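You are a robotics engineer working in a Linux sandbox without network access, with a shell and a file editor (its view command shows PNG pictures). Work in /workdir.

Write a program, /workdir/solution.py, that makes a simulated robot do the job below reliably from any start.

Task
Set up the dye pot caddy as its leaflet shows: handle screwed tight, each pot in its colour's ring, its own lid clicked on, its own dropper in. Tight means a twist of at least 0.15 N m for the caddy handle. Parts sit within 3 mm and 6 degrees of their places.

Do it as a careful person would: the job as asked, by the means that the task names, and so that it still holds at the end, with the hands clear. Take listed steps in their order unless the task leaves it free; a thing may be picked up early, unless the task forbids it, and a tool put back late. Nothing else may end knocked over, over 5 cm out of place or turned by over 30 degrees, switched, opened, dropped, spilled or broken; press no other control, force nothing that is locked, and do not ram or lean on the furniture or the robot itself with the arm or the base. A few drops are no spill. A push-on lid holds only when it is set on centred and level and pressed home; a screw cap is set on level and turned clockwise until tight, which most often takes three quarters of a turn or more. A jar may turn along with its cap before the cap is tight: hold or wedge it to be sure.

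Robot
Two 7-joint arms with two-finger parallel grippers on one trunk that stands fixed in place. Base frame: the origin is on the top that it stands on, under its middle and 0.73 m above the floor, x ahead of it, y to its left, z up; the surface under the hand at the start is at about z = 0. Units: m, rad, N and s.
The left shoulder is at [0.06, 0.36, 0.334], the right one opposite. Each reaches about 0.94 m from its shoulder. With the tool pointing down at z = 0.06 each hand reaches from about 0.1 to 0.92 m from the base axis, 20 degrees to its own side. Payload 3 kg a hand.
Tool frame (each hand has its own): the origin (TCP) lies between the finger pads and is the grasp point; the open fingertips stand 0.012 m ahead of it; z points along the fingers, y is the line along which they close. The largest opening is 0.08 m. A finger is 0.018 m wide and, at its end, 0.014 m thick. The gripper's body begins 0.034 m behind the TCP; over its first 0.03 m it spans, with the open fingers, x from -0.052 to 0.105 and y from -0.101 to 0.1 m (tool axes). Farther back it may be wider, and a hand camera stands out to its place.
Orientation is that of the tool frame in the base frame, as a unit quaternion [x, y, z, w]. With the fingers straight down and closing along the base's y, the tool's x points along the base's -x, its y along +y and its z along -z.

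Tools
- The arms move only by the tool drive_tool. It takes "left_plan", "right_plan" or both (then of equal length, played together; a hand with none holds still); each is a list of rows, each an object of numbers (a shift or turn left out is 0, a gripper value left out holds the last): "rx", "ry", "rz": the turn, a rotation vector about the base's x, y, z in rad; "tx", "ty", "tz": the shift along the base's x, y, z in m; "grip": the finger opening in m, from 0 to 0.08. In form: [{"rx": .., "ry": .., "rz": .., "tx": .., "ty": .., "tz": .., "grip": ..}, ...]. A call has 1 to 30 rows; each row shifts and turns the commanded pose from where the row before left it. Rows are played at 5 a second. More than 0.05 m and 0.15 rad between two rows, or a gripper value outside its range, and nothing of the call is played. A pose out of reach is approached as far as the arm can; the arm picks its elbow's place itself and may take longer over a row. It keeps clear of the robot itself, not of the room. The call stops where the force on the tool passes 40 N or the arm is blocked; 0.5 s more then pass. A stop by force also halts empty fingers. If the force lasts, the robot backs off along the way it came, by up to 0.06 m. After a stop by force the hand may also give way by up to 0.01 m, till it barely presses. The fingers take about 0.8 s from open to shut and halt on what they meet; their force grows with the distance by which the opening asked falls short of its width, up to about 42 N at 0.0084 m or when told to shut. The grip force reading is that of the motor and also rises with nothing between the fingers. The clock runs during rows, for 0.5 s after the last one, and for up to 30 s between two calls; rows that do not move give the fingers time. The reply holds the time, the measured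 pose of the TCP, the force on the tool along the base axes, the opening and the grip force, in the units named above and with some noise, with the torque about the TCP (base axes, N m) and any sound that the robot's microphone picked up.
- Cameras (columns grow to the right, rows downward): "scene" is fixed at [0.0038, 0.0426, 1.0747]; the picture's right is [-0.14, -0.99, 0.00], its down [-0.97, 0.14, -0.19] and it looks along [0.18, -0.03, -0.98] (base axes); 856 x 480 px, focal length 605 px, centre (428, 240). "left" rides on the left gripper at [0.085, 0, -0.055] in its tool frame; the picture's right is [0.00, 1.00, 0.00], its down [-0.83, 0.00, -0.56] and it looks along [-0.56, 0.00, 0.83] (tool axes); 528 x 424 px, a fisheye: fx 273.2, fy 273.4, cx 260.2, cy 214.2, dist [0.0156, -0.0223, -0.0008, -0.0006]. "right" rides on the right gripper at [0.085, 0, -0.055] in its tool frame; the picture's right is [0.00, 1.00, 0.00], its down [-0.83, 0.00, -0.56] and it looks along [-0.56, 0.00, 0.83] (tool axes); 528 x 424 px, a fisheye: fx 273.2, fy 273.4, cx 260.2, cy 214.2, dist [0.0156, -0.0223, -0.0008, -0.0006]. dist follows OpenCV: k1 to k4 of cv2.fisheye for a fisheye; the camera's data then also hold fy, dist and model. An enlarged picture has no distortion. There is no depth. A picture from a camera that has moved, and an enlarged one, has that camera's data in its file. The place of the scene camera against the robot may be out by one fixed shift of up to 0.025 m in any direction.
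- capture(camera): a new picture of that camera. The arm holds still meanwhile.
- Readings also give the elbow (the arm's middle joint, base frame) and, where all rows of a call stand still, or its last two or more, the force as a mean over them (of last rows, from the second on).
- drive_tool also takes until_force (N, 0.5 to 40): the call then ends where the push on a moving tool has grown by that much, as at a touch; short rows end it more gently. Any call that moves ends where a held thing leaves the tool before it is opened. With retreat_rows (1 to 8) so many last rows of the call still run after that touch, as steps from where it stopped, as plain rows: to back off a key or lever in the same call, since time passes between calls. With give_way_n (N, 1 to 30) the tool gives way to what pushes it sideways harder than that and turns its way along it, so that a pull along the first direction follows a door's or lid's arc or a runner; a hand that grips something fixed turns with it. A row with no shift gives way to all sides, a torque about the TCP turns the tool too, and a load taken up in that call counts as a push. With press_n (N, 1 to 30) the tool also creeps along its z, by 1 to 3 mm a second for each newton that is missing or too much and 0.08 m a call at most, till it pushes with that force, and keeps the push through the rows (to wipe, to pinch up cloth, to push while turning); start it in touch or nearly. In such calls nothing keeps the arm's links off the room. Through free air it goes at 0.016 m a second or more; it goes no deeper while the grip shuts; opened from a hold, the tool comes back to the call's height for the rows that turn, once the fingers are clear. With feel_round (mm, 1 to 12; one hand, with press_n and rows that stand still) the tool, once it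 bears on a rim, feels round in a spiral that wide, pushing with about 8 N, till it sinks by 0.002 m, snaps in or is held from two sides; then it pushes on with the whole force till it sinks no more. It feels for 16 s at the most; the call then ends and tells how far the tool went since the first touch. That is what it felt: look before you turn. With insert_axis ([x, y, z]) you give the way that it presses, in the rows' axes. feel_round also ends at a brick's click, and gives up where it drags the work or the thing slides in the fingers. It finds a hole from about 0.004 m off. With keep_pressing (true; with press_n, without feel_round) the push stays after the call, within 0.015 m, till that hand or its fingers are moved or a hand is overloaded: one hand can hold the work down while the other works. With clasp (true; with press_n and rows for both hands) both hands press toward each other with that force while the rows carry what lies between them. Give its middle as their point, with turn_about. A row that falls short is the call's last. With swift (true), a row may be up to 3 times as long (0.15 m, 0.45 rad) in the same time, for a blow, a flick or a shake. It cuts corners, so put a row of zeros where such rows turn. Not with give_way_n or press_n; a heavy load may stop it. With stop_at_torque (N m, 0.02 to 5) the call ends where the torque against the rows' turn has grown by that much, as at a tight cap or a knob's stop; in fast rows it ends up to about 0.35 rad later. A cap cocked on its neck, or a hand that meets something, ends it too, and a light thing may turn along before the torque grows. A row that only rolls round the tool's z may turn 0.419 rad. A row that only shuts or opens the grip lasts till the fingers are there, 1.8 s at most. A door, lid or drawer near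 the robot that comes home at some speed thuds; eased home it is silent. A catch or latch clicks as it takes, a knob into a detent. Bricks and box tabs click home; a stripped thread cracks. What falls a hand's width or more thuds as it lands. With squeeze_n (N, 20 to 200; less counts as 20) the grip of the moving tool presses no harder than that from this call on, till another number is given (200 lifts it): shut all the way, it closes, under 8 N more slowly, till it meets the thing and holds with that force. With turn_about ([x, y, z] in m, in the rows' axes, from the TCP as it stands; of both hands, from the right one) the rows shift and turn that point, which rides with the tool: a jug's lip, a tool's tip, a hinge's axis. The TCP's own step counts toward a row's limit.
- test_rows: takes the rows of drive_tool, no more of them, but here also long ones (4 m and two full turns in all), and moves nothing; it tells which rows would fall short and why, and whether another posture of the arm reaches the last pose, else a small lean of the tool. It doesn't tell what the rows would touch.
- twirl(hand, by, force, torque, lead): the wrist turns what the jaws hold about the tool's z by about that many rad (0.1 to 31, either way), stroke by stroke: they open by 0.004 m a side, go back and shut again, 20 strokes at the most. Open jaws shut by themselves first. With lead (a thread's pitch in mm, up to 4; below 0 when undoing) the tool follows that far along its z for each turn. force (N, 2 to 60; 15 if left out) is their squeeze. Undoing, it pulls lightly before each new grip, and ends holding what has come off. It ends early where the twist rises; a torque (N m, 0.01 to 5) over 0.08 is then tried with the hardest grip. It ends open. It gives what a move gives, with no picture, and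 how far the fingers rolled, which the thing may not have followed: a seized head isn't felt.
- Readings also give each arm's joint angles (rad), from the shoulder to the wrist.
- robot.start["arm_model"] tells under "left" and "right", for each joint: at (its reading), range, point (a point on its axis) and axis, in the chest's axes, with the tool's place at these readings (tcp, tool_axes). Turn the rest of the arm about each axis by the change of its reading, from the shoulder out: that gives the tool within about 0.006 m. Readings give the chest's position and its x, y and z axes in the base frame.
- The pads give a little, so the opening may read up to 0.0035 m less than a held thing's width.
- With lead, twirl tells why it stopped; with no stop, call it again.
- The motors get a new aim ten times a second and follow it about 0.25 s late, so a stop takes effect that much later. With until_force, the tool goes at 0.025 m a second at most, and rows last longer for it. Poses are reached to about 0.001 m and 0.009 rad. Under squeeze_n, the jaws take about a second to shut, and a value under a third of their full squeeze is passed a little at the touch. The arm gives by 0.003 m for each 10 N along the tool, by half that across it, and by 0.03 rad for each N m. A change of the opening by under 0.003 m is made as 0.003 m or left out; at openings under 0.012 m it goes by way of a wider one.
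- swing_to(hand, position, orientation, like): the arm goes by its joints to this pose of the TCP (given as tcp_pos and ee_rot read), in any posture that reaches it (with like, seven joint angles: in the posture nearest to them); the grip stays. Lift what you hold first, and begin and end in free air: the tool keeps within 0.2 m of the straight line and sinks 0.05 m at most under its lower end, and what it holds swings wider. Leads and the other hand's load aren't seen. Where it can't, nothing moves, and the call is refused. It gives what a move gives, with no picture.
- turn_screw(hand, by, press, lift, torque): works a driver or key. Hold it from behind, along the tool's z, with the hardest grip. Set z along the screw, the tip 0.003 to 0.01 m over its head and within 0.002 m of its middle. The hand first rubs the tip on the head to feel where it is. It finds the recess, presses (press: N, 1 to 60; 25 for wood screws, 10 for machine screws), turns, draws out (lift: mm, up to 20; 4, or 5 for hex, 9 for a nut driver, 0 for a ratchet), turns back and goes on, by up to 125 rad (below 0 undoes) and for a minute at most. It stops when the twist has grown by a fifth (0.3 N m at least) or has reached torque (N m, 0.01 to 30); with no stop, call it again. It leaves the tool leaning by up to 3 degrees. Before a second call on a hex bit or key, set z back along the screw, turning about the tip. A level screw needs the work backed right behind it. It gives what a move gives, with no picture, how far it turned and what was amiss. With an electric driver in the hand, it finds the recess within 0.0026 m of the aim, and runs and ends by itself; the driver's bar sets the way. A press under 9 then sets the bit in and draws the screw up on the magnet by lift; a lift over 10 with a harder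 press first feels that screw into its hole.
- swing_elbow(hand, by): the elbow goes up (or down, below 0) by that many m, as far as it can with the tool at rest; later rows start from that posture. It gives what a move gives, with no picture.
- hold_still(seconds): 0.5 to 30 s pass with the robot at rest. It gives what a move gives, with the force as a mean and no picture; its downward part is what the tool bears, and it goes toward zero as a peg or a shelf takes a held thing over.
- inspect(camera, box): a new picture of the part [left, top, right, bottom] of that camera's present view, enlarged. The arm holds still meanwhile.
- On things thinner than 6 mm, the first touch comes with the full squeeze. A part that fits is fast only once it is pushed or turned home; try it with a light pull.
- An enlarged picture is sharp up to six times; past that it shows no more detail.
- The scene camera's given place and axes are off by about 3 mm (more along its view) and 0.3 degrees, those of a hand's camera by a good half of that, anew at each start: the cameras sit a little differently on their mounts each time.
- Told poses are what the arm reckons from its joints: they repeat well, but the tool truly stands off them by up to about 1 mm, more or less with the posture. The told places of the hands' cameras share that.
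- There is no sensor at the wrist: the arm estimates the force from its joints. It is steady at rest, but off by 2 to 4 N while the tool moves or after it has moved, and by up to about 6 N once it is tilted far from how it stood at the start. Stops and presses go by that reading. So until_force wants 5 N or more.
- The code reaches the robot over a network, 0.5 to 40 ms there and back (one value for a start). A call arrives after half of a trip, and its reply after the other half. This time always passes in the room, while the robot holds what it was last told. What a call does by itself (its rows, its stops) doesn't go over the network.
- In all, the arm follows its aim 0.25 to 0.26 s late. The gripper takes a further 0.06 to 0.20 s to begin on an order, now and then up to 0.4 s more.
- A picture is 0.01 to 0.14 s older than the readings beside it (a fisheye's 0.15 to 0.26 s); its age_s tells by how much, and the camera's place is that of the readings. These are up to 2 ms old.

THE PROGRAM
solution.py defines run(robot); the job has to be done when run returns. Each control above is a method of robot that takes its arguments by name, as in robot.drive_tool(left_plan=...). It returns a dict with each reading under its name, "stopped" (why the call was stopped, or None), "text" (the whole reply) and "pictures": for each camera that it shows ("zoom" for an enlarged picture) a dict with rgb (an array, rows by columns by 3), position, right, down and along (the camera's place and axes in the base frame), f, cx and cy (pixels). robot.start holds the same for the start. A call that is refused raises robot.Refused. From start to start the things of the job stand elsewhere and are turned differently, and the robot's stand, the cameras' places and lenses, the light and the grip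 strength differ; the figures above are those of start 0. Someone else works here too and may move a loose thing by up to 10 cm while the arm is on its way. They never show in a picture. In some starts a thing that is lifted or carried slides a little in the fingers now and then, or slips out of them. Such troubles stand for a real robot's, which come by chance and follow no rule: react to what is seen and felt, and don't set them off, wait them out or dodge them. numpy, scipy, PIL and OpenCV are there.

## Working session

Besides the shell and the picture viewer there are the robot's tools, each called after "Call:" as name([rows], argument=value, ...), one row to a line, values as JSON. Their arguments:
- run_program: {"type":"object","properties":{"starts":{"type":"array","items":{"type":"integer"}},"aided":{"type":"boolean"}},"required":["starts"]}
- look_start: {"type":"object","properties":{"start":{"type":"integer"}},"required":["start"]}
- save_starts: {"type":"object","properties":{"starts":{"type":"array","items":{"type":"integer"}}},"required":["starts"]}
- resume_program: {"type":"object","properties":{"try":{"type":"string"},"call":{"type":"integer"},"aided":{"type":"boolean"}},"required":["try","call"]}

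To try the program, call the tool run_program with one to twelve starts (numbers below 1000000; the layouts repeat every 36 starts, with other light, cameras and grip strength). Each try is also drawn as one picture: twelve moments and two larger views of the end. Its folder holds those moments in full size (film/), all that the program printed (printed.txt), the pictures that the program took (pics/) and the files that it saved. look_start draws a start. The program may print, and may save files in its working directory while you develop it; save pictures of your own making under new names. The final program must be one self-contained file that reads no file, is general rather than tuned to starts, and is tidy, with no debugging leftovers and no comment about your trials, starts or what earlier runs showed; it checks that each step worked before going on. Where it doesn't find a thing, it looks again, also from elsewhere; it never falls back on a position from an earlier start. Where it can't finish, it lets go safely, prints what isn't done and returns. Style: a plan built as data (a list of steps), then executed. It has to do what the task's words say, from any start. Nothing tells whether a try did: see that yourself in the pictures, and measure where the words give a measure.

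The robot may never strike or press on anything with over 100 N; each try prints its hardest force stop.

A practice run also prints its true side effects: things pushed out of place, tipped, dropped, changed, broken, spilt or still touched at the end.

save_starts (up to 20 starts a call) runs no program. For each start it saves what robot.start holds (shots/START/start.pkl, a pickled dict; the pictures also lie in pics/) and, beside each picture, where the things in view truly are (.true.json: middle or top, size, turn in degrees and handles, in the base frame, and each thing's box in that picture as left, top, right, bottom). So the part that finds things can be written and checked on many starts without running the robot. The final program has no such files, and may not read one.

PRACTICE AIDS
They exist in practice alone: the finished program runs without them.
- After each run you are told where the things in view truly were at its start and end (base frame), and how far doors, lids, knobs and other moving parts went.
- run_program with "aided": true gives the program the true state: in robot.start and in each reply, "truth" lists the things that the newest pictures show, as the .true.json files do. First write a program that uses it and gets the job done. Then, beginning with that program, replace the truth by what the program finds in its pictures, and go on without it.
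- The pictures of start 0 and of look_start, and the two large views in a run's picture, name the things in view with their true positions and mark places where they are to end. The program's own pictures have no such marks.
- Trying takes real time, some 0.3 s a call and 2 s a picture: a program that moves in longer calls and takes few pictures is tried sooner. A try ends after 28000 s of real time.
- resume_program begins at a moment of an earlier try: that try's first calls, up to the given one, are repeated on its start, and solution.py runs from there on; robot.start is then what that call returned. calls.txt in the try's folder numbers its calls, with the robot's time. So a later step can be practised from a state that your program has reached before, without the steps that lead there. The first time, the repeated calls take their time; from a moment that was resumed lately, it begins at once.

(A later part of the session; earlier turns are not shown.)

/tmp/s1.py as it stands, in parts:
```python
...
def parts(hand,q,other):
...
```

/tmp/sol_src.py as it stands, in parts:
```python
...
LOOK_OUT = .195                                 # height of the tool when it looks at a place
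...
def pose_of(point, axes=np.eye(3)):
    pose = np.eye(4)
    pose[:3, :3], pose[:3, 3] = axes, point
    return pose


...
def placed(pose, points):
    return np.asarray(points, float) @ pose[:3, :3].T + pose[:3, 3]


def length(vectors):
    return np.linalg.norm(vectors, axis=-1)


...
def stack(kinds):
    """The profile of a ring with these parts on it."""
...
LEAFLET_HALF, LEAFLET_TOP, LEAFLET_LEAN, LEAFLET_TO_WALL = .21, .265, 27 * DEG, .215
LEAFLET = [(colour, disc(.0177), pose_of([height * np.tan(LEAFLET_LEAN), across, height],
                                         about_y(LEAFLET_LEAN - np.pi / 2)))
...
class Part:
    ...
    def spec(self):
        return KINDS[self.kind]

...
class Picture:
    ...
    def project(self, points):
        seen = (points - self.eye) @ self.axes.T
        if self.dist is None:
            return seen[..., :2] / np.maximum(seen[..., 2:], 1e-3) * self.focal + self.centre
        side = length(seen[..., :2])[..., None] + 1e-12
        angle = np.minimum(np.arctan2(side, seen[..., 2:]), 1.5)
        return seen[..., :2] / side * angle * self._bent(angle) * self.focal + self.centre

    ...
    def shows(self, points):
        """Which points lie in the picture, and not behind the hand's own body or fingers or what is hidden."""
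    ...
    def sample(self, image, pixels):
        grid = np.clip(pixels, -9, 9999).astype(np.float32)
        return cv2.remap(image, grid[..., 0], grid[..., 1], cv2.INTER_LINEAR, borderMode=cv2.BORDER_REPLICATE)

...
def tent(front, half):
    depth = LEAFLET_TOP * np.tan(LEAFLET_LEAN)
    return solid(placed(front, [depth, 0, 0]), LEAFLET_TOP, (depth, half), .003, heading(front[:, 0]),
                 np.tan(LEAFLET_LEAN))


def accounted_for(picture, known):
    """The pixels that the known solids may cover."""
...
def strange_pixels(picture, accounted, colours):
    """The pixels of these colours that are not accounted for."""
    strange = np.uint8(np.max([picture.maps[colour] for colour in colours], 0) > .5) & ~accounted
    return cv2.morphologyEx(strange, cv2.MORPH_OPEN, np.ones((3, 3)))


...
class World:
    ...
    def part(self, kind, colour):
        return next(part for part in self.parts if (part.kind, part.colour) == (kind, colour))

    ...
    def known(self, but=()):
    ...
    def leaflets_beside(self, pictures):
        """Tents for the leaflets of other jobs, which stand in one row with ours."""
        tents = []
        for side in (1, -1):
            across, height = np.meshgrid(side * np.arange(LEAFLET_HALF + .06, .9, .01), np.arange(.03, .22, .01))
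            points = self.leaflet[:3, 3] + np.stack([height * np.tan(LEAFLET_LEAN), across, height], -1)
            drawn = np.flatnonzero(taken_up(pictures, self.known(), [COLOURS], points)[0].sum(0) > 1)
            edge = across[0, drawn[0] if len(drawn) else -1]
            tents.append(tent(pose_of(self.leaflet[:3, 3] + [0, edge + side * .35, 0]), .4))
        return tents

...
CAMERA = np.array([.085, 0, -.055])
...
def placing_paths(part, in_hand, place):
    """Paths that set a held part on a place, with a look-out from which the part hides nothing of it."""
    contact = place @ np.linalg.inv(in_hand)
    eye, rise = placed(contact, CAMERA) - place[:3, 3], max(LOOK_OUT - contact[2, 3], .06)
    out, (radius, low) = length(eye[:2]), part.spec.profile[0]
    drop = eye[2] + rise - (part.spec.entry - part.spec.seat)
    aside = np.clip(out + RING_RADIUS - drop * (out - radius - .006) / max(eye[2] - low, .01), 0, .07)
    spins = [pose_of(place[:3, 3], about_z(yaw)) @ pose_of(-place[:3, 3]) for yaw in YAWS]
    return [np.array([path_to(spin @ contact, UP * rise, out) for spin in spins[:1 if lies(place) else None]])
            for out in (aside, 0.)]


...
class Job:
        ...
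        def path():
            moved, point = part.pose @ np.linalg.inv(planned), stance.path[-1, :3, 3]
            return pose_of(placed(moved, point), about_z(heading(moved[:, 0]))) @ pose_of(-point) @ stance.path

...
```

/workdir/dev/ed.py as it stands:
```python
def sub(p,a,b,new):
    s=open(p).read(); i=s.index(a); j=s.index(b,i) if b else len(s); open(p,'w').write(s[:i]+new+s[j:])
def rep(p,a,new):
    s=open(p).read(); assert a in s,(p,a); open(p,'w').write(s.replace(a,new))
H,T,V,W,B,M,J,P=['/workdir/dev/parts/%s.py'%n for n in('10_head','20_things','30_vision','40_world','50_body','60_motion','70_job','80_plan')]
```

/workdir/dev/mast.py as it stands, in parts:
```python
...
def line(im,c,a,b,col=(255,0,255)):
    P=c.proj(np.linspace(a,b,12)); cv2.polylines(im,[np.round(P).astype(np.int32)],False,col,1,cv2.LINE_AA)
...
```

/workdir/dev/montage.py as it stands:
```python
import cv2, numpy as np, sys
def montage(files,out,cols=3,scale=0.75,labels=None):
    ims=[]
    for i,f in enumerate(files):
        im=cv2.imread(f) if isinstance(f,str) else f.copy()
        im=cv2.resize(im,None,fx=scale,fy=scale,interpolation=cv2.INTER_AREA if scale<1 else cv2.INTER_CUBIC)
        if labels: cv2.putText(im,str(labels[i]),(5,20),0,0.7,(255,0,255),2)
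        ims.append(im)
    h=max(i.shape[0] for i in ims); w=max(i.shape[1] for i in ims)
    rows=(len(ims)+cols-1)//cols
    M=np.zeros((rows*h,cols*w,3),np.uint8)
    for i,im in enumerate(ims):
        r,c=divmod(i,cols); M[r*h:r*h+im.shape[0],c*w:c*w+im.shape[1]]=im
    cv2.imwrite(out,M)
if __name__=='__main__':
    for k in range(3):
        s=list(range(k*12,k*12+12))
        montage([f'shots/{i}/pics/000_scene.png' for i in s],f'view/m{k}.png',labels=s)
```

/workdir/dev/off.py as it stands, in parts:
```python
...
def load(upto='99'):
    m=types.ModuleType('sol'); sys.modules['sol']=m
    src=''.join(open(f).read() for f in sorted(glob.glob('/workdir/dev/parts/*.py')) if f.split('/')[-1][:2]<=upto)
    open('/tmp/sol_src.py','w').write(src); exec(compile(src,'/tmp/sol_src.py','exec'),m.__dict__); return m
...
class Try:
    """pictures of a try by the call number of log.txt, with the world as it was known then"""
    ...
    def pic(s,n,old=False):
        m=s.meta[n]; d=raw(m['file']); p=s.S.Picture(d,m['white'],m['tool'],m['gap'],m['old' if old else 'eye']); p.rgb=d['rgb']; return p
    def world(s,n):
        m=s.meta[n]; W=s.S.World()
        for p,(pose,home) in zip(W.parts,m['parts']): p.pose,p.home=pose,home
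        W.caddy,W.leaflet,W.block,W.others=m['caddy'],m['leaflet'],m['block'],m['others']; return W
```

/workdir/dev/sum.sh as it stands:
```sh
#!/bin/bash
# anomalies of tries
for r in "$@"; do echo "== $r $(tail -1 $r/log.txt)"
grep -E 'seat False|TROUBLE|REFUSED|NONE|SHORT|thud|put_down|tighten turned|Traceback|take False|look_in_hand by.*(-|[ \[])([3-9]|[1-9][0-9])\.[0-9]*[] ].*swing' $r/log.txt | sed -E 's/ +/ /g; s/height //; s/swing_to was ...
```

```bash
cd /workdir; W=80 dev/sum.sh runs/026_start18{0,2,3,4,6,9} runs/026_start194 | cut -c1-1500; echo; awk '$1>=32 && $1<=75' runs/026_start182/log.txt | grep -v "inspect\|capture\|test_rows" | cut -c1-220 | head -50
```

```text
== runs/026_start180  645  923.4 END cpu 145
42 put_down [ 0.38 -0.382 0. ]|121 tighten turned 18.0 |130 check_surroundings TROUBLE something has been moved|262 test_rows r SHORT5 meet the robot's body; short by 0.009 m and 0.0 rad|264 test_rows r SHORT row 3, 4, 5 (row 3: the arm would meet the robot's body; s|267 test_rows r SHORT row 3, 4, 5 (row 3: the arm would meet the robot's body; s|270 test_rows r SHORT row 3, 4, 5 (row 3: the arm would meet the robot's body; s|270 take_stance NONE of 61 |270 take False |272 test_rows r SHORT row 3, 4, 5 (row 3: the arm would meet the robot's body; s|274 test_rows r SHORT5 meet the robot's body; short by 0.006 m and 0.0 rad|276 test_rows r SHORT5 meet the robot's body; short by 0.007 m and 0.0 rad|278 test_rows r SHORT5 meet the robot's body; short by 0.007 m and 0.0 rad|278 take_stance NONE of 33 |278 take False |280 test_rows r SHORT row 3, 4, 5 (row 3: the arm would meet the robot's body; s|282 test_rows r SHORT row 3, 4, 5 (row 3: the arm would meet the robot's body; s|284 test_rows r SHORT row 3, 4, 5 (row 3: the arm would meet the robot's body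; s|286 test_rows r SHORT row 3, 4, 5 (row 3: the arm would meet the robot's body; s|286 take_stance NONE of 13 |286 take False |297 put_down [ 0.38 -0.3821 0. ]|322 check_surroundings TROUBLE something has been moved|322 put_down [ 0.3803 -0.3833 0.0002]|455 check_surroundings TROUBLE something has been moved|455 put_down [ 0.3806 -0.3837 0.0003]|
== runs/026_start182  596  847.4 END cpu 139
43 put_down [ 0.5 -0.4125 0. ]|50 glide TROUBLE stopped in row 4 (right hand): the arm was blocked; the command|51 put_down [ 0.3796 -0.3929 0.0223]|100 put_down [ 0.5 -0.4124 0. ]|111 glide TROUBLE stopped in row 4 (right hand): the arm was blocked (hand on so|231 tighten turned 18.7 |407 look_in_hand by [1.1 0. 3.5] swing -0.0 lean 0.3 ERR [-0.3 0.4 1.1] tilt 0 s|532 look_in_hand by [-6.8 -0.2 19.3] swing 0.5 lean 0.9 ERR [-0.6 -0.6 0.8] tilt|532 take_stance NONE of 0 |532 fit_part TROUBLE the arm cannot bring the blue dropper to its place|532 put_down [0.3899 0.2645 0.0055]|
== runs/026_start183  866 1252.0 END cpu 225
41 put_down [ 0.32 -0.4055 0. ]|124 tighten turned 18.4 |127 test_rows l SHORT5 meet the robot's body; short by 0.007 m and 0.0 rad|129 test_rows l SHORT5 meet the robot's body; short by 0.006 m and 0.0 rad|132 test_rows l SHORT5 meet the robot's body; short by 0.009 m and 0.0 rad|132 take_stance NONE of 5 |132 take False |134 test_rows l SHORT row 3, 4, 5 (row 3: the arm would meet the robot's body; s|137 test_rows l SHORT row 3, 4, 5 (row 3: the arm would meet the robot's body; s|146 check_surroundings TROUBLE something has been moved|258 test_rows l SHORT5 meet the robot's body; short by 0.007 m and 0.0 rad|260 test_rows l SHORT5 meet the robot's body; short by 0.007 m and 0.0 rad|263 test_rows l SHORT5 meet the robot's body; short by 0.009 m and 0.0 rad|263 take_stance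 NONE of 3 |263 take False |265 test_rows l SHORT row 3, 4, 5 (row 3: the arm would meet the robot's body; s|268 test_rows l SHORT row 3, 4, 5 (row 3: the arm would meet the robot's body; s|283 put_down [ 0.38 -0.3656 0. ]|352 test_rows l SHORT5 meet the robot's body; short by 0.004 m and 0.0 rad|363 put_down [ 0.38 -0.1656 0. ]|388 look_in_hand by [ 0.9 -0.2 4. ] swing 0.3 lean 0.3 ERR [-0. 0.6 0.2] tilt 0 |391 glide TROUBLE the yellow lid slipped out of the fingers|499 fit_part TROUBLE the yellow lid is not in sight|553 fit_part TROUBLE the yellow lid is not in sight|605 fit_part TROUBLE the yellow lid is not in sight|657 fit_part TROUBLE the yellow lid is not in sight|709 fit_part TROUBLE the yellow lid i
== runs/026_start184  494  732.0 END cpu 123
40 put_down [ 0.3 -0.2546 0. ]|40 REFUSED it found no way there|123 tighten turned 18.7 |163 take_stance NONE of 0 |163 fit_part TROUBLE the arm cannot bring the yellow pot to its place|163 put_down [0.3236 0.2953 0.0011]|
== runs/026_start186  454  622.7 END cpu 80
43 put_down [ 0.38 -0.3301 0. ]|43 REFUSED it found no way there|133 tighten turned 17.7 |205 seat False 14.9 mm, off [-0. -0.6] |
== runs/026_start189  440  594.0 END cpu 74
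41 put_down [0.34 0.3298 0. ]|129 tighten turned 17.7 |
== runs/026_start194  463  662.5 END cpu 92
42 put_down [ 0.293 -0.3002 0.0223]|63 put_down [ 0.36 -0.2996 0. ]|144 tighten turned 19.9 |

  32   36.9 survey wH:[ 0.448 -0.394]L rP:[ 0.394 -0.312] yP:[0.561 0.288] gP:[ 0.382 -0.186] bP:[0.277 0.158] rL:[0.164 0.145] yL:[ 0.191 -0.081] gL:[0.189 0.266] bL:[ 0.238 -0.322] rD:[0.398 0.213] yD:[0.381 0.305] gD:
  32   36.9 fit_part ========== handle
  32   36.9 take handle 18 options
  33   56.3     drive r [0 0 0 0 0 0]  -> p [ 0.2999 -0.0998  0.3295] F [-0. -1.  3.] gap 0.0337   
  34   58.3     swing r dq 0.01  -> p [ 0.5101 -0.4126  0.1459] F [-2. -2.  4.] gap 0.0337   
  35   59.2     swing r dq 0.01  -> p [ 0.51   -0.4122  0.0856] F [-2. -2.  4.] gap 0.0337   
  36   59.2 take_stance right yaw -0 tilt 35 roll 15 cost 1.44 q [-0.08  0.49 -0.09  2.05  0.16  1.26 -0.35] 
  37   59.2 look_at handle moved 1.1 ERR [ 0.1 -0.9 -0.4] tilt 92  score 0.84 0.50
  38   60.8     drive r [-0.022   0.0077 -0.0278  0.0008  0.0016 -0.0002]  -> p [ 0.4881 -0.4044  0.0587] F [-1. -2.  3.] gap 0.0337   
  39   64.1     drive r [-0.0253  0.0094 -0.0357  0.0009 -0.0003 -0.0005] {'until_force': 9} -> p [ 0.4626 -0.3946  0.0224] F [-0. -2.  4.] gap 0.0334   
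  40   64.1 look_at handle moved 0.6 ERR [-0.5 -0.6 -0.1] tilt 92  score 0.79 0.58
  41   65.5     drive r [0 0 0 0 0 0] {'squeeze_n': 200} -> p [ 0.4625 -0.3946  0.0224] F [-1. -3.  3.] gap 0.0207   
  42   67.2     drive r [ 0.0461 -0.0177  0.0639  0.0003 -0.0001 -0.0024]  -> p [ 0.5088 -0.413   0.086 ] F [-1. -4.  3.] gap 0.0207   
  43   67.2 look_in_hand by [0. 0. 0.] swing 0.0 lean 92.0 ERR [-1.3  0.   0.5] tilt 92  score 0.82 0.75 0.37 0.30 0.22 0.12 0.11 0.82
  43   67.2 take True 
  43   67.2 put_down [ 0.5    -0.4125  0.    ]
  44   71.4     swing r dq 0.00  -> p [ 0.5228 -0.4653  0.2866] F [-1.  0.  1.] gap 0.0207   
  45   73.4     swing r dq 0.02  -> p [ 0.5018 -0.4144  0.1958] F [-3. -3.  6.] gap 0.0207   
  46   73.4 take_stance right yaw -218 tilt -57 roll -1 cost 0.65 q [-0.32  0.45  0.04  1.87  0.32  1.76 -2.87] 
  49   74.4 look_in_hand by [0. 0. 0.] swing 0.0 lean 0.1 ERR [-0.7 -1.5 -1.3] tilt 0  score 0.72 0.69 0.36 0.34 0.33 0.26 0.26 0.76
  50   75.8     drive r [ 0.0007 -0.     -0.1017  0.0017  0.0012  0.    ]  -> p [ 0.5024 -0.4141  0.1448] F [-2. -4.  4.] gap 0.0207 STOP: stopped in row 4 (right hand): the arm was blocked; the commanded pose is now the
  50   75.8 glide TROUBLE stopped in row 4 (right hand): the arm was blocked; the commanded pose is now the measured one
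  50   75.8 recover !!!!!!
  51   77.3     drive r [ 0.0001 -0.0003  0.0509 -0.002  -0.0041  0.0005]  -> p [ 0.5023 -0.4152  0.1955] F [-2. -4.  4.] gap 0.0207   
  51   77.3 put_down [ 0.3796 -0.3929  0.0223]
  52   84.9     swing r dq 0.00  -> p [ 0.4807 -0.3947  0.1952] F [-3. -2.  2.] gap 0.0207   
  53   84.9 take_stance right yaw -0 tilt 35 roll 15 cost 0.41 q [-0.05  0.21 -0.1   2.15  0.15  1.43 -0.3 ] 
  54   84.9 look_in_hand by [0. 0. 0.] swing 0.0 lean 91.9 ERR [-0.4 -0.7  0.7] tilt 92  score 0.82 0.77 0.36 0.31 0.27 0.07 0.05 0.84
  55   86.3     drive r [-0.0181  0.0001 -0.0002 -0.      0.002  -0.0011]  -> p [ 0.4629 -0.3949  0.1946] F [-0. -1.  3.] gap 0.0207   
  56   88.6     drive r [-0.0003  0.0003 -0.1612 -0.     -0.0018 -0.0008]  -> p [ 0.4629 -0.3944  0.0339] F [-1. -3.  4.] gap 0.0207   
  57   90.1     drive r [-0.0003 -0.0002 -0.0175 -0.     -0.0018 -0.0008] {'until_force': 7} -> p [ 0.463  -0.3945  0.0226] F [-3. -2.  5.] gap 0.0207 STOP: stopped in row 5 (right hand): the force on the tool changed by
  58   91.2     drive r [0 0 0 0 0 0]  -> p [ 0.4625 -0.3945  0.0225] F [-3. -2.  4.] gap 0.0337   
  59   92.9     drive r [ 0.0462 -0.0169  0.0636  0.0001 -0.0019 -0.0002]  -> p [ 0.5084 -0.4106  0.0859] F [-4. -2.  3.] gap 0.0337   
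  60   94.4     drive r [0 0 0 0 0 0]  -> p [ 0.5086 -0.4108  0.0859] F [-3. -3.  4.] gap 0.0799   
  61   96.3     swing r dq 0.01  -> p [ 0.3997 -0.5405  0.3199] F [-1. -0.  3.] gap 0.0799   
  64   98.9     swing r dq 0.02  -> p [ 0.4801 -0.3403  0.3302] F [-1. -2.  2.] gap 0.0799   
  67  102.2     swing r dq 0.08  -> p [ 0.4399 -0.0407  0.3503] F [-0. -1.  2.] gap 0.0799   
  70  105.3     swing r dq 0.03  -> p [ 0.2998 -0.0999  0.3302] F [-2. -2.  3.] gap 0.0799   
  73  108.2     swing r dq 0.02  -> p [ 0.49   -0.5215  0.4998] F [-0.  0.  1.] gap 0.0799   
  74  109.6     swing r dq 0.03  -> p [ 0.2063 -0.8698  0.4968] F [-0.  0.  0.] gap 0.0799   
  75  112.5     swing l dq 0.00  -> p [0.3996 0.54   0.3198] F [ 1. -1.  2.] gap 0.0801   
```

```bash
cd /workdir; awk '$1>=100 && $1<=113' runs/026_start182/log.txt | grep -v "inspect\|capture\|test_rows" | cut -c1-260; awk '$1>=140 && $1<=175' runs/026_start182/log.txt | grep  "take_stance\|put_down\|STOP" | cut -c1-200;  python dev/plotw.py runs/026_start182 runs/026_start180; ls runs/026_start182/film | head -20; cat > /tmp/a.py <<'E'
import sys; sys.path.insert(0,'/workdir/dev')
from off import *
S=load(); t=Try(S,'026_start182'); print([ (n,m['by']) for n,m in t.meta.items() if n<120])
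ims=[cv2.resize(t.pic(n).rgb[...,::-1],(660,530)) for n in t.meta if n in (48,109,110,108,107,106,105) and t.meta[n]['by']=='check_surroundings']
ims+=[cv2.resize(t.pic(n).rgb[...,::-1],(660,530)) for n in list(t.meta)[:8] if t.meta[n]['hand']=='right'][:2]
cv2.imwrite('/workdir/view/a.png',np.vstack([np.hstack(ims[:2]),np.hstack(ims[-2:])]))
E
python /tmp/a.py
```

```text
 100  155.3 look_in_hand by [0. 0. 0.] swing 0.0 lean 92.3 ERR [-0.5 -0.7  2. ] tilt 92  score 0.85 0.79 0.63 0.27 0.21 0.14 0.13 0.82
 100  155.3 take True 
 100  155.3 put_down [ 0.5    -0.4124  0.    ]
 101  159.4     swing r dq 0.03  -> p [ 0.5222 -0.4652  0.2868] F [-1. -2.  1.] gap 0.0207   
 102  160.7     swing r dq 0.02  -> p [ 0.503  -0.4137  0.1949] F [-4. -3.  4.] gap 0.0207   
 103  160.7 take_stance right yaw -217 tilt -57 roll -1 cost 0.72 q [-0.31  0.46  0.03  1.87  0.31  1.76 -2.87] 
 106  161.7 look_in_hand by [0. 0. 0.] swing 0.0 lean 0.3 ERR [ 1.6 -1.7 -0. ] tilt 0  score 0.74 0.71 0.37 0.37 0.32 0.28 0.25 0.72
 107  163.8     drive r [-0.0006  0.0002 -0.102   0.0048 -0.0012 -0.    ]  -> p [ 0.5023 -0.4143  0.0927] F [-3. -3.  4.] gap 0.0207   
 108  165.4     drive r [ 0.0002 -0.     -0.0169 -0.0026 -0.0035 -0.    ] {'until_force': 7} -> p [ 0.5023 -0.4145  0.0817] F [-2. -3.  5.] gap 0.0207 STOP: stopped in row 6 (right hand): the force on the tool changed by as much as was asked; the commanded pos
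 109  166.6     drive r [0.    0.    0.001 0.    0.    0.   ]  -> p [ 0.5022 -0.4146  0.0824] F [-3. -3.  4.] gap 0.0207   
 110  167.7     drive r [0 0 0 0 0 0]  -> p [ 0.5023 -0.4146  0.0824] F [-3. -3.  5.] gap 0.0337   
 111  168.9     drive r [ 0.0527 -0.0414  0.0436  0.      0.      0.    ]  -> p [ 0.5422 -0.4471  0.1181] F [-2. -4.  6.] gap 0.0337 STOP: stopped in row 4 (right hand): the arm was blocked (hand on something outside); the commanded pose is now the measured on
 111  168.9 glide TROUBLE stopped in row 4 (right hand): the arm was blocked (hand on something outside); the commanded pose is now the measured one
 111  168.9 recover !!!!!!
 112  170.2     drive r [0 0 0 0 0 0]  -> p [ 0.542  -0.4475  0.1183] F [-1. -4.  5.] gap 0.0799   
 113  174.5     swing r dq 0.01  -> p [ 0.3998 -0.5403  0.3198] F [-0. -2.  1.] gap 0.0799   
 167  259.5 take_stance right yaw 52 tilt 0 roll 0 cost 0.08 q [ 0.05 -0.1  -0.17  2.57 -0.03  0.67 -1.01] 
00_0s.png
01_24s.png
02_77s.png
03_102s.png
04_146s.png
05_184s.png
06_271s.png
07_338s.png
08_425s.png
09_535s.png
10_736s.png
11_847s.png
[(9, 'look_round'), (12, 'look_round'), (15, 'look_round'), (18, 'look_round'), (23, 'look_round'), (26, 'look_round'), (29, 'look_round'), (32, 'look_round'), (37, 'look_at'), (40, 'look_at'), (43, 'look_in_hand'), (48, 'check_surroundings'), (49, 'look_in_hand'), (54, 'look_in_hand'), (63, 'look_round'), (66, 'look_round'), (69, 'look_round'), (72, 'look_round'), (77, 'look_round'), (80, 'look_round'), (83, 'look_round'), (86, 'look_round'), (92, 'look_at'), (96, 'look_at'), (100, 'look_in_hand'), (105, 'check_surroundings'), (106, 'look_in_hand'), (115, 'look_round'), (118, 'look_round')]
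```

View /workdir/view/a.png

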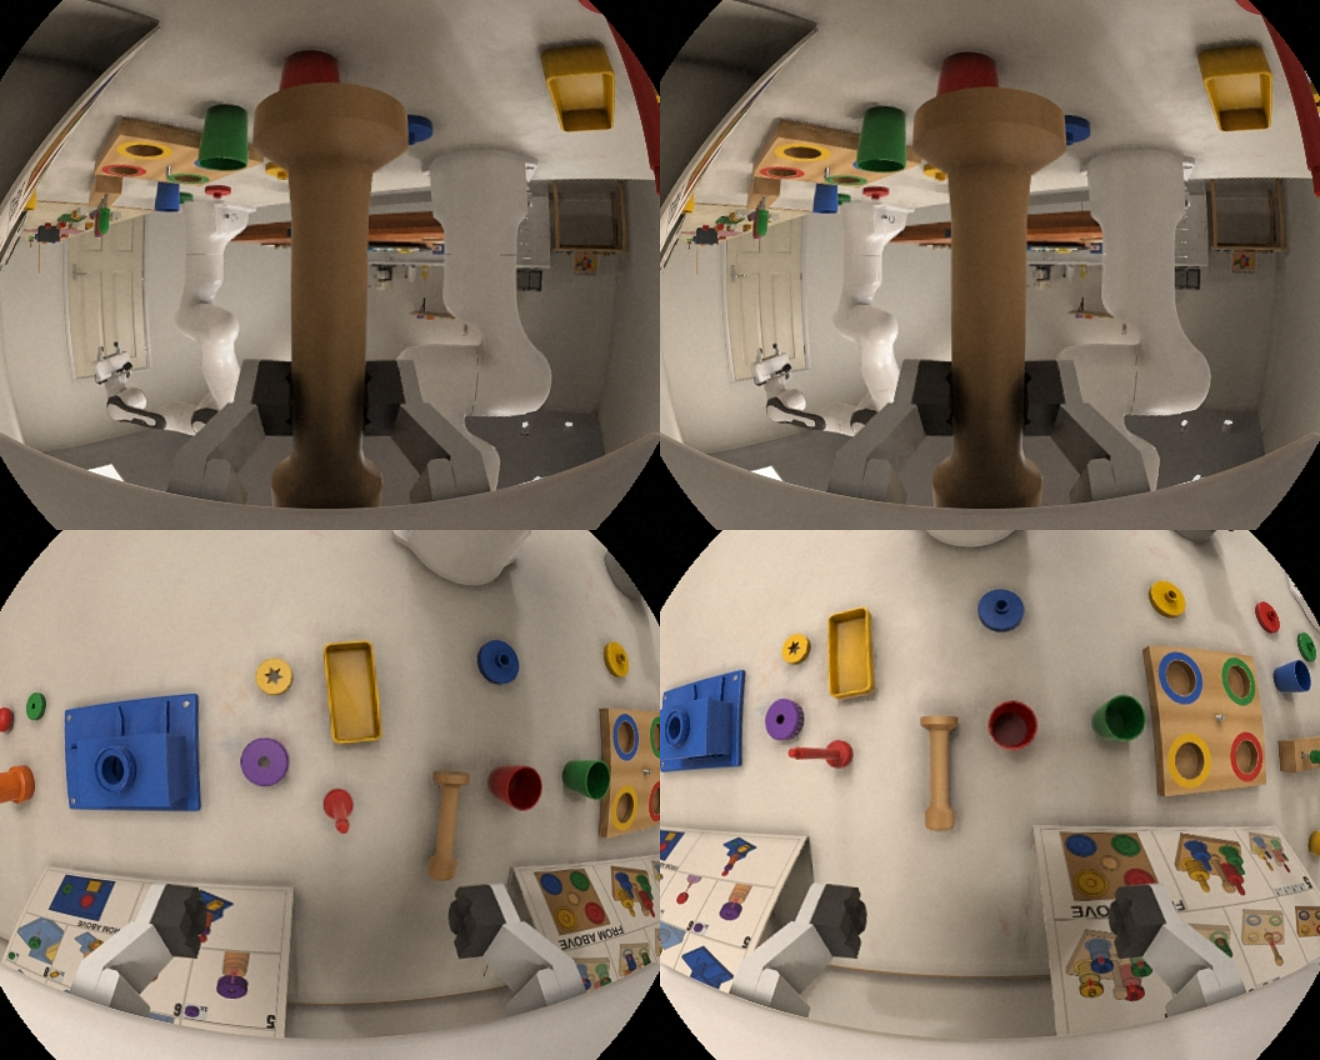

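View /workdir/view/w.png

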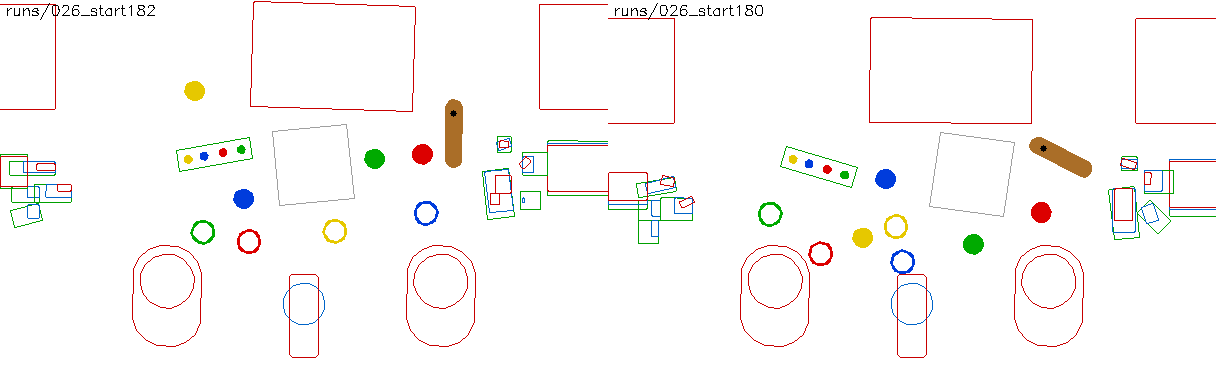

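```bash
cd /workdir; cat > /tmp/a.py <<'E'
import sys; sys.path.insert(0,'/workdir/dev')
from off import *
import pickle
np.set_printoptions(precision=3,suppress=True,linewidth=200)
for R in sorted(glob.glob('runs/02[356]*')):
    meta=pickle.load(open(R+'/pics.pkl','rb')); seen={}
    for m in meta:
        for t in m['truth']:
            if 'leaflet' in t['name'] or 'sheet' in t['name']: seen[t['name']]=t
    w=pickle.load(open(sorted(glob.glob(R+'/world*.pkl'))[0],'rb'))
    est=[(o[0],o[1]-np.sign(o[1]-w['leaflet'][1,3])*o[5]) for o in w['others'][:2]]
    print(R[-8:],'own',w['leaflet'][:2,3],'est L %.3f R %.3f'%(est[0][1],est[1][1]),[(k[:12],np.array(t['centre'][:2]),np.array(t['size']),t['yaw']) for k,t in seen.items() if 'dye' not in k])
E
python /tmp/a.py; grep -h '"name"' shots/*/pics/*.true.json | sort | uniq -c | sort -rn | head -40 | cut -c1-100
```

```text
3_start1 own [ 0.527 -0.011] est L 0.669 R -0.631 []
_start13 own [0.52  0.078] est L 0.708 R -0.572 []
3_start5 own [ 0.513 -0.019] est L 0.651 R -0.579 []
3_start8 own [0.525 0.091] est L 0.761 R -0.429 []
start151 own [ 0.52  -0.027] est L 0.663 R -0.617 []
start154 own [0.477 0.139] est L 0.829 R -0.391 [('dough press ', array([ 0.574, -0.64 ]), array([0.42 , 0.193, 0.265]), -90.0)]
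start155 own [ 0.476 -0.135] est L 0.565 R -0.665 []
start156 own [ 0.528 -0.049] est L 0.681 R -0.629 []
start163 own [ 0.526 -0.109] est L 0.581 R -0.729 []
start173 own [0.476 0.039] est L 0.719 R -0.521 []
start178 own [ 0.527 -0.097] est L 0.573 R -0.737 []
start179 own [0.519 0.081] est L 0.661 R -0.629 []
start180 own [ 0.478 -0.102] est L 0.628 R -0.592 []
start182 own [ 0.516 -0.072] est L 0.658 R -0.622 []
start183 own [ 0.502 -0.066] est L 0.574 R -0.706 []
start184 own [ 0.521 -0.135] est L 0.575 R -0.725 []
start186 own [ 0.527 -0.11 ] est L 0.580 R -0.740 []
start189 own [0.528 0.17 ] est L 0.770 R -0.440 []
start190 own [0.476 0.14 ] est L 0.820 R -0.390 [('dough press ', array([ 0.574, -0.64 ]), array([0.42 , 0.193, 0.265]), -90.0)]
start194 own [0.529 0.   ] est L 0.680 R -0.630 []
      1 {"time_s": 0.0, "things": [{"name": "pot caddy", "centre": [0.396, -0.119, 0.019], "size": [
      1 {"time_s": 0.0, "things": [{"name": "pot caddy", "centre": [0.396, -0.119, 0.019], "size": [
      1 {"time_s": 0.0, "things": [{"name": "pot caddy", "centre": [0.396, -0.119, 0.019], "size": [
      1 {"time_s": 0.0, "things": [{"name": "pot caddy", "centre": [0.389, 0.015, 0.019], "size": [0
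      1 {"time_s": 0.0, "things": [{"name": "pot caddy", "centre": [0.389, 0.015, 0.019], "size": [0
      1 {"time_s": 0.0, "things": [{"name": "pot caddy", "centre": [0.389, 0.015, 0.019], "size": [0
      1 {"time_s": 0.0, "things": [{"name": "pot caddy", "centre": [0.387, -0.014, 0.019], "size": [
      1 {"time_s": 0.0, "things": [{"name": "pot caddy", "centre": [0.387, -0.014, 0.019], "size": [
      1 {"time_s": 0.0, "things": [{"name": "pot caddy", "centre": [0.387, -0.014, 0.019], "size": [
      1 {"time_s": 0.0, "things": [{"name": "pot caddy", "centre": [0.385, 0.132, 0.019], "size": [0
      1 {"time_s": 0.0, "things": [{"name": "pot caddy", "centre": [0.385, 0.132, 0.019], "size": [0
      1 {"time_s": 0.0, "things": [{"name": "pot caddy", "centre": [0.385, 0.132, 0.019], "size": [0
      1 {"time_s": 0.0, "things": [{"name": "pot caddy", "centre": [0.38, 0.058, 0.019], "size": [0.
      1 {"time_s": 0.0, "things": [{"name": "pot caddy", "centre": [0.38, 0.058, 0.019], "size": [0.
      1 {"time_s": 0.0, "things": [{"name": "pot caddy", "centre": [0.38, 0.058, 0.019], "size": [0.
      1 {"time_s": 0.0, "things": [{"name": "pot caddy", "centre": [0.378, -0.116, 0.019], "size": [
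      1 {"time_s": 0.0, "things": [{"name": "pot caddy", "centre": [0.378, -0.116, 0.019], "size": [
      1 {"time_s": 0.0, "things": [{"name": "pot caddy", "centre": [0.378, -0.116, 0.019], "size": [
      1 {"time_s": 0.0, "things": [{"name": "pot caddy", "centre": [0.378, -0.039, 0.019], "size": [
      1 {"time_s": 0.0, "things": [{"name": "pot caddy", "centre": [0.378, -0.039, 0.019], "size": [
      1 {"time_s": 0.0, "things": [{"name": "pot caddy", "centre": [0.378, -0.039, 0.019], "size": [
      1 {"time_s": 0.0, "things": [{"name": "pot caddy", "centre": [0.374, 0.109, 0.019], "size": [0
      1 {"time_s": 0.0, "things": [{"name": "pot caddy", "centre": [0.374, 0.109, 0.019], "size": [0
      1 {"time_s": 0.0, "things": [{"name": "pot caddy", "centre": [0.374, 0.109, 0.019], "size": [0
      1 {"time_s": 0.0, "things": [{"name": "pot caddy", "centre": [0.37, -0.071, 0.019], "size": [0
      1 {"time_s": 0.0, "things": [{"name": "pot caddy", "centre": [0.37, -0.071, 0.019], "size": [0
      1 {"time_s": 0.0, "things": [{"name": "pot caddy", "centre": [0.37, -0.071, 0.019], "size": [0
      1 {"time_s": 0.0, "things": [{"name": "pot caddy", "centre": [0.369, -0.099, 0.019], "size": [
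      1 {"time_s": 0.0, "things": [{"name": "pot caddy", "centre": [0.369, -0.099, 0.019], "size": [
      1 {"time_s": 0.0, "things": [{"name": "pot caddy", "centre": [0.369, -0.099, 0.019], "size": [
      1 {"time_s": 0.0, "things": [{"name": "pot caddy", "centre": [0.368, -0.016, 0.019], "size": [
      1 {"time_s": 0.0, "things": [{"name": "pot caddy", "centre": [0.368, -0.016, 0.019], "size": [
      1 {"time_s": 0.0, "things": [{"name": "pot caddy", "centre": [0.368, -0.016, 0.019], "size": [
      1 {"time_s": 0.0, "things": [{"name": "pot caddy", "centre": [0.365, -0.023, 0.019], "size": [
      1 {"time_s": 0.0, "things": [{"name": "pot caddy", "centre": [0.365, -0.023, 0.019], "size": [
      1 {"time_s": 0.0, "things": [{"name": "pot caddy", "centre": [0.365, -0.023, 0.019], "size": [
      1 {"time_s": 0.0, "things": [{"name": "pot caddy", "centre": [0.363, 0.092, 0.019], "size": [0
      1 {"time_s": 0.0, "things": [{"name": "pot caddy", "centre": [0.363, 0.092, 0.019], "size": [0
      1 {"time_s": 0.0, "things": [{"name": "pot caddy", "centre": [0.363, 0.092, 0.019], "size": [0
      1 {"time_s": 0.0, "things": [{"name": "pot caddy", "centre": [0.362, -0.123, 0.019], "size": [
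```

```bash
cd /workdir; cat > /tmp/a.py <<'E'
import sys; sys.path.insert(0,'/workdir/dev')
from off import *
import pickle
S=load(); rows=[]
for R in ('026_start182','026_start194','026_start186','025_start154','025_start179','023_start1'):
    t=Try(S,R); w=pickle.load(open(sorted(glob.glob(t.R+'/world*.pkl'))[0],'rb')); L=w['leaflet']
    a,h=np.meshgrid(np.arange(1.0,-1.0,-.00125),np.arange(.2,-.03,-.00125))
    P=np.stack([L[0,3]+np.where(h>0,h*np.tan(S.LEAFLET_LEAN),h),a,np.maximum(h,0)],-1)
    im=np.zeros(P.shape,np.uint8); best=np.full(a.shape,9.)
    for n in list(t.meta)[:8]:
        p=t.pic(n); ok=p.shows(P); d=np.where(ok,S.length(P-p.eye),9); c=p.sample(p.rgb[...,::-1].copy(),p.project(P)); m=d<best; im[m]=c[m]; best=np.minimum(best,d)
    for o in w['others'][:2]:
        e=o[1]-np.sign(o[1]-L[1,3])*o[5]; x=int((1-e)/.00125); cv2.line(im,(x,0),(x,200),(255,0,255),1)
    for y in np.arange(-.9,1,.1): cv2.putText(im,'%.1f'%y,(int((1-y)/.00125),180),0,.4,(0,0,255),1); cv2.line(im,(int((1-y)/.00125),165),(int((1-y)/.00125),184),(0,0,255),1)
    cv2.putText(im,R,(700,15),0,.5,(255,255,0),2); rows.append(im)
cv2.imwrite('view/a.png',np.vstack(rows))
E
OMP_NUM_THREADS=1 python /tmp/a.py
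```

```text
(no output)
```

View /workdir/view/a.png

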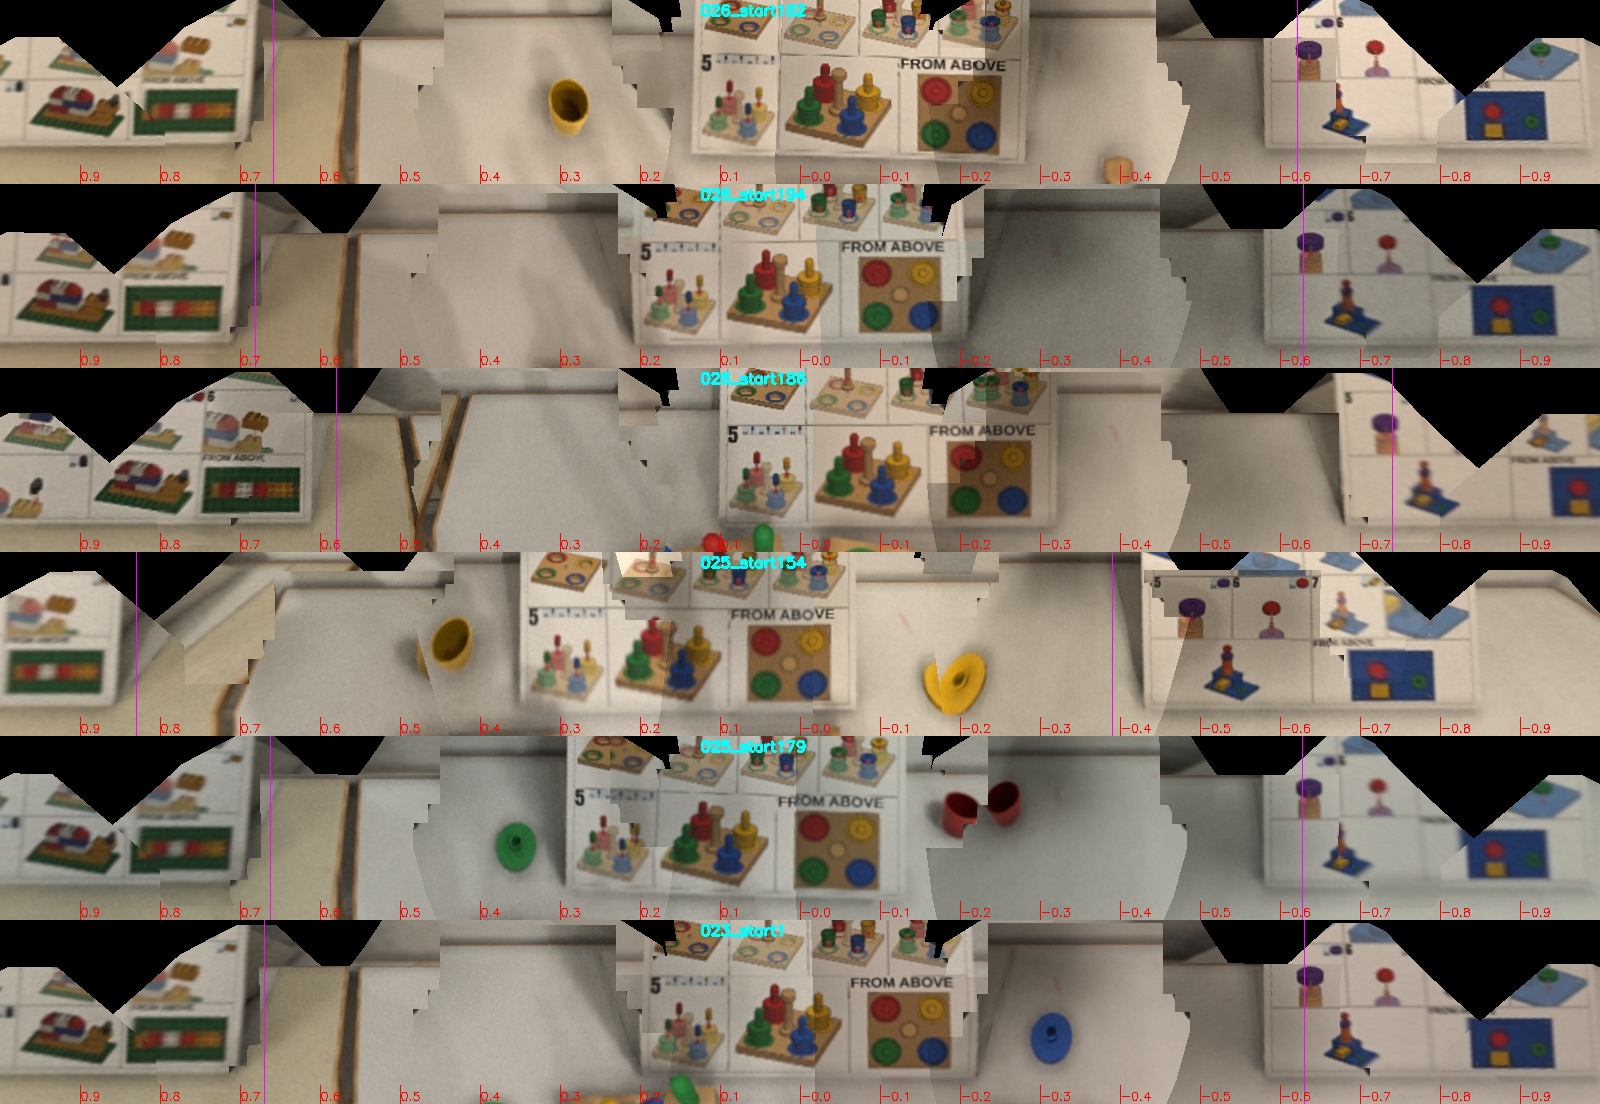

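```bash
cd /workdir; cat > /tmp/e.py <<'E'
import sys; sys.path.insert(0,'/workdir/dev')
from ed import *
rep(W,'''            edge = across[0, drawn[0] if len(drawn) else -1]
            tents.append(tent(pose_of(self.leaflet[:3, 3] + [0, edge + side * .35, 0]), .4))''','''            edge = across[0, drawn[0] if len(drawn) else -1] - side * LEAFLET_MARGIN
            tents.append(tent(pose_of(self.leaflet[:3, 3] + [0, edge + side * .4, 0]), .4))''')
rep(T,'''LEAFLET = [''','''LEAFLET_MARGIN = .125       # so much bare card may lie beside a leaflet's first drawing
LEAFLET = [''')
rep(M,'''    eye, rise = placed(contact, CAMERA) - place[:3, 3], max(LOOK_OUT - contact[2, 3], .06)
    out, (radius, low) = length(eye[:2]), part.spec.profile[0]
    drop = eye[2] + rise - (part.spec.entry - part.spec.seat)
''','''    eye, depth = placed(contact, CAMERA) - place[:3, 3], part.spec.entry - part.spec.seat
    rise = max(LOOK_OUT - contact[2, 3], depth + .03, .06)
    out, (radius, low) = length(eye[:2]), part.spec.profile[0]
    drop = eye[2] + rise - depth
''')
E
python /tmp/e.py; awk '$1>=376 && $1<=396' runs/026_start183/log.txt | grep -v "inspect\|capture\|test_rows" | cut -c1-200; grep "survey" runs/026_start183/log.txt | tail -9 | head -2; cat > /tmp/a.py <<'E'
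import sys; sys.path.insert(0,'/workdir/dev')
from off import *
S=load(); ims=[]
for R,ns in (('026_start180',(130,322,455)),('026_start183',(146,)),('026_start190',None)):
    t=Try(S,R)
    if ns is None: ns=[int(l.split()[0]) for l in open(t.R+'/log.txt') if 'has been moved' in l]
    for n in ns:
        p=t.pic(n); W=t.world(n); m=t.meta[n]
        cols=[c for c in S.COLOURS if m['held'] is None or c!=W.parts[m['held']].colour]
        acc=S.accounted_for(p,W.known()+W.others); st=S.strange_pixels(p,acc,cols)
        im=p.rgb[...,::-1].copy(); im[acc>0]=im[acc>0]*.6+[80,0,0]; im[st>0]=(255,0,255); cv2.putText(im,f'{R[-3:]} {n}',(5,20),0,.6,(255,255,255),2); ims.append(im)
t=Try(S,'026_start183'); n=[k for k in t.meta if k>391][2]; ims.append(t.pic(n).rgb[...,::-1].copy())
cv2.imwrite('view/a.png',np.vstack([np.hstack(ims[:3]),np.hstack(ims[3:6])]))
E
OMP_NUM_THREADS=1 python /tmp/a.py
```

```text
 377  548.2 look_at yellow lid moved 0.9 ERR [-0.8  0.4  0.2] tilt 0  score 0.86
 378  549.8     drive l [-0.0045 -0.0055 -0.0349  0.0031 -0.0004 -0.0031]  -> p [ 0.3842 -0.1598  0.071 ] F [-0.  1. -0.] gap 0.0395   
 379  553.1     drive l [-0.005  -0.0058 -0.0439 -0.0009  0.      0.0034] {'until_force': 9} -> p [ 0.3794 -0.1664  0.0269] F [-3.  0. -0.] gap 0.0395   
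 380  553.1 look_at yellow lid moved 0.7 ERR [-0.2  0.5  0.2] tilt 0  score 0.94
 381  554.5     drive l [0 0 0 0 0 0] {'squeeze_n': 30} -> p [ 0.3794 -0.1664  0.0268] F [-4. -0. -0.] gap 0.0167   
 382  556.2     drive l [ 0.0082  0.0118  0.0791  0.0004  0.0003 -0.0056]  -> p [ 0.3868 -0.1543  0.1052] F [-1.  0. -2.] gap 0.0167   
 383  556.2 look_in_hand by [0. 0. 0.] swing 0.0 lean 0.0 ERR [-0.6  0.4  0.5] tilt 0  score 0.95 0.95 0.23 0.18 0.18 0.14 0.10 0.95
 383  556.2 take True 
 384  558.5     swing l dq 0.02  -> p [ 0.2587 -0.0504  0.1951] F [ 0.  0. -3.] gap 0.0162   
 385  558.5 take_stance left yaw -188 tilt -10 roll -0 cost 0.16 q [ 0.66 -0.01  0.42  2.45  0.2   0.81 -2.35] 
 388  559.5 look_in_hand by [ 0.9 -0.2  4. ] swing 0.3 lean 0.3 ERR [-0.   0.6  0.2] tilt 0  score 0.66 0.95 0.95 0.62 0.37 0.37 0.24 0.35
 389  559.5 look_at_caddy [ 0.1915 -0.0885  0.0002] -15.7 ERR [-0.5  1.5  0.2] tilt 0 yaw -16.0  score 0.92
 391  562.2     drive l [-0.0004 -0.001  -0.089  -0.0028 -0.005   0.    ]  -> p [ 0.2585 -0.051   0.1218] F [-2. -0. -1.] gap 0.0 STOP: stopped in row 3 (left hand): the held thing left the tool; the 
 391  562.2 glide TROUBLE the yellow lid slipped out of the fingers
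 391  562.2 recover !!!!!!
 392  563.5     drive l [0 0 0 0 0 0]  -> p [ 0.2585 -0.051   0.1218] F [-2. -0. -2.] gap 0.04   
 393  565.3     drive l [-0.     -0.0005  0.0732  0.0023 -0.0016  0.0098]  -> p [ 0.2584 -0.0514  0.1947] F [-1.  1. -3.] gap 0.04   
 394  566.6     drive l [0 0 0 0 0 0]  -> p [ 0.2585 -0.0514  0.1947] F [-1.  1. -3.] gap 0.0799   
 395  570.1     swing l dq 0.05  -> p [0.3997 0.5402 0.3198] F [-3. -1. -3.] gap 0.0799   
 174  267.1 survey wH:H rP:[ 0.152 -0.267] yP:[0.284 0.13 ] gP:[ 0.465 -0.369] bP:[0.103 0.138] rL:[ 0.421 -0.144] yL:[ 0.185 -0.353] gL:[0.387 0.29 ] bL:[ 0.273 -0.268] rD:[0.413 0.088] yD:[0.382 0.177] gD:[0.427 0.042] bD:[0.396 0.136] caddy [ 0.1924 -0.0903] -15.7 cpu 9.8
 447  637.0 survey wH:H rP:H yP:H gP:H bP:H rL:H yL:None gL:[0.386 0.29 ] bL:[ 0.273 -0.267] rD:[0.412 0.088] yD:[0.382 0.177] gD:[0.426 0.042] bD:[0.396 0.136] caddy [ 0.192 -0.09 ] -15.4 cpu 24.5
```

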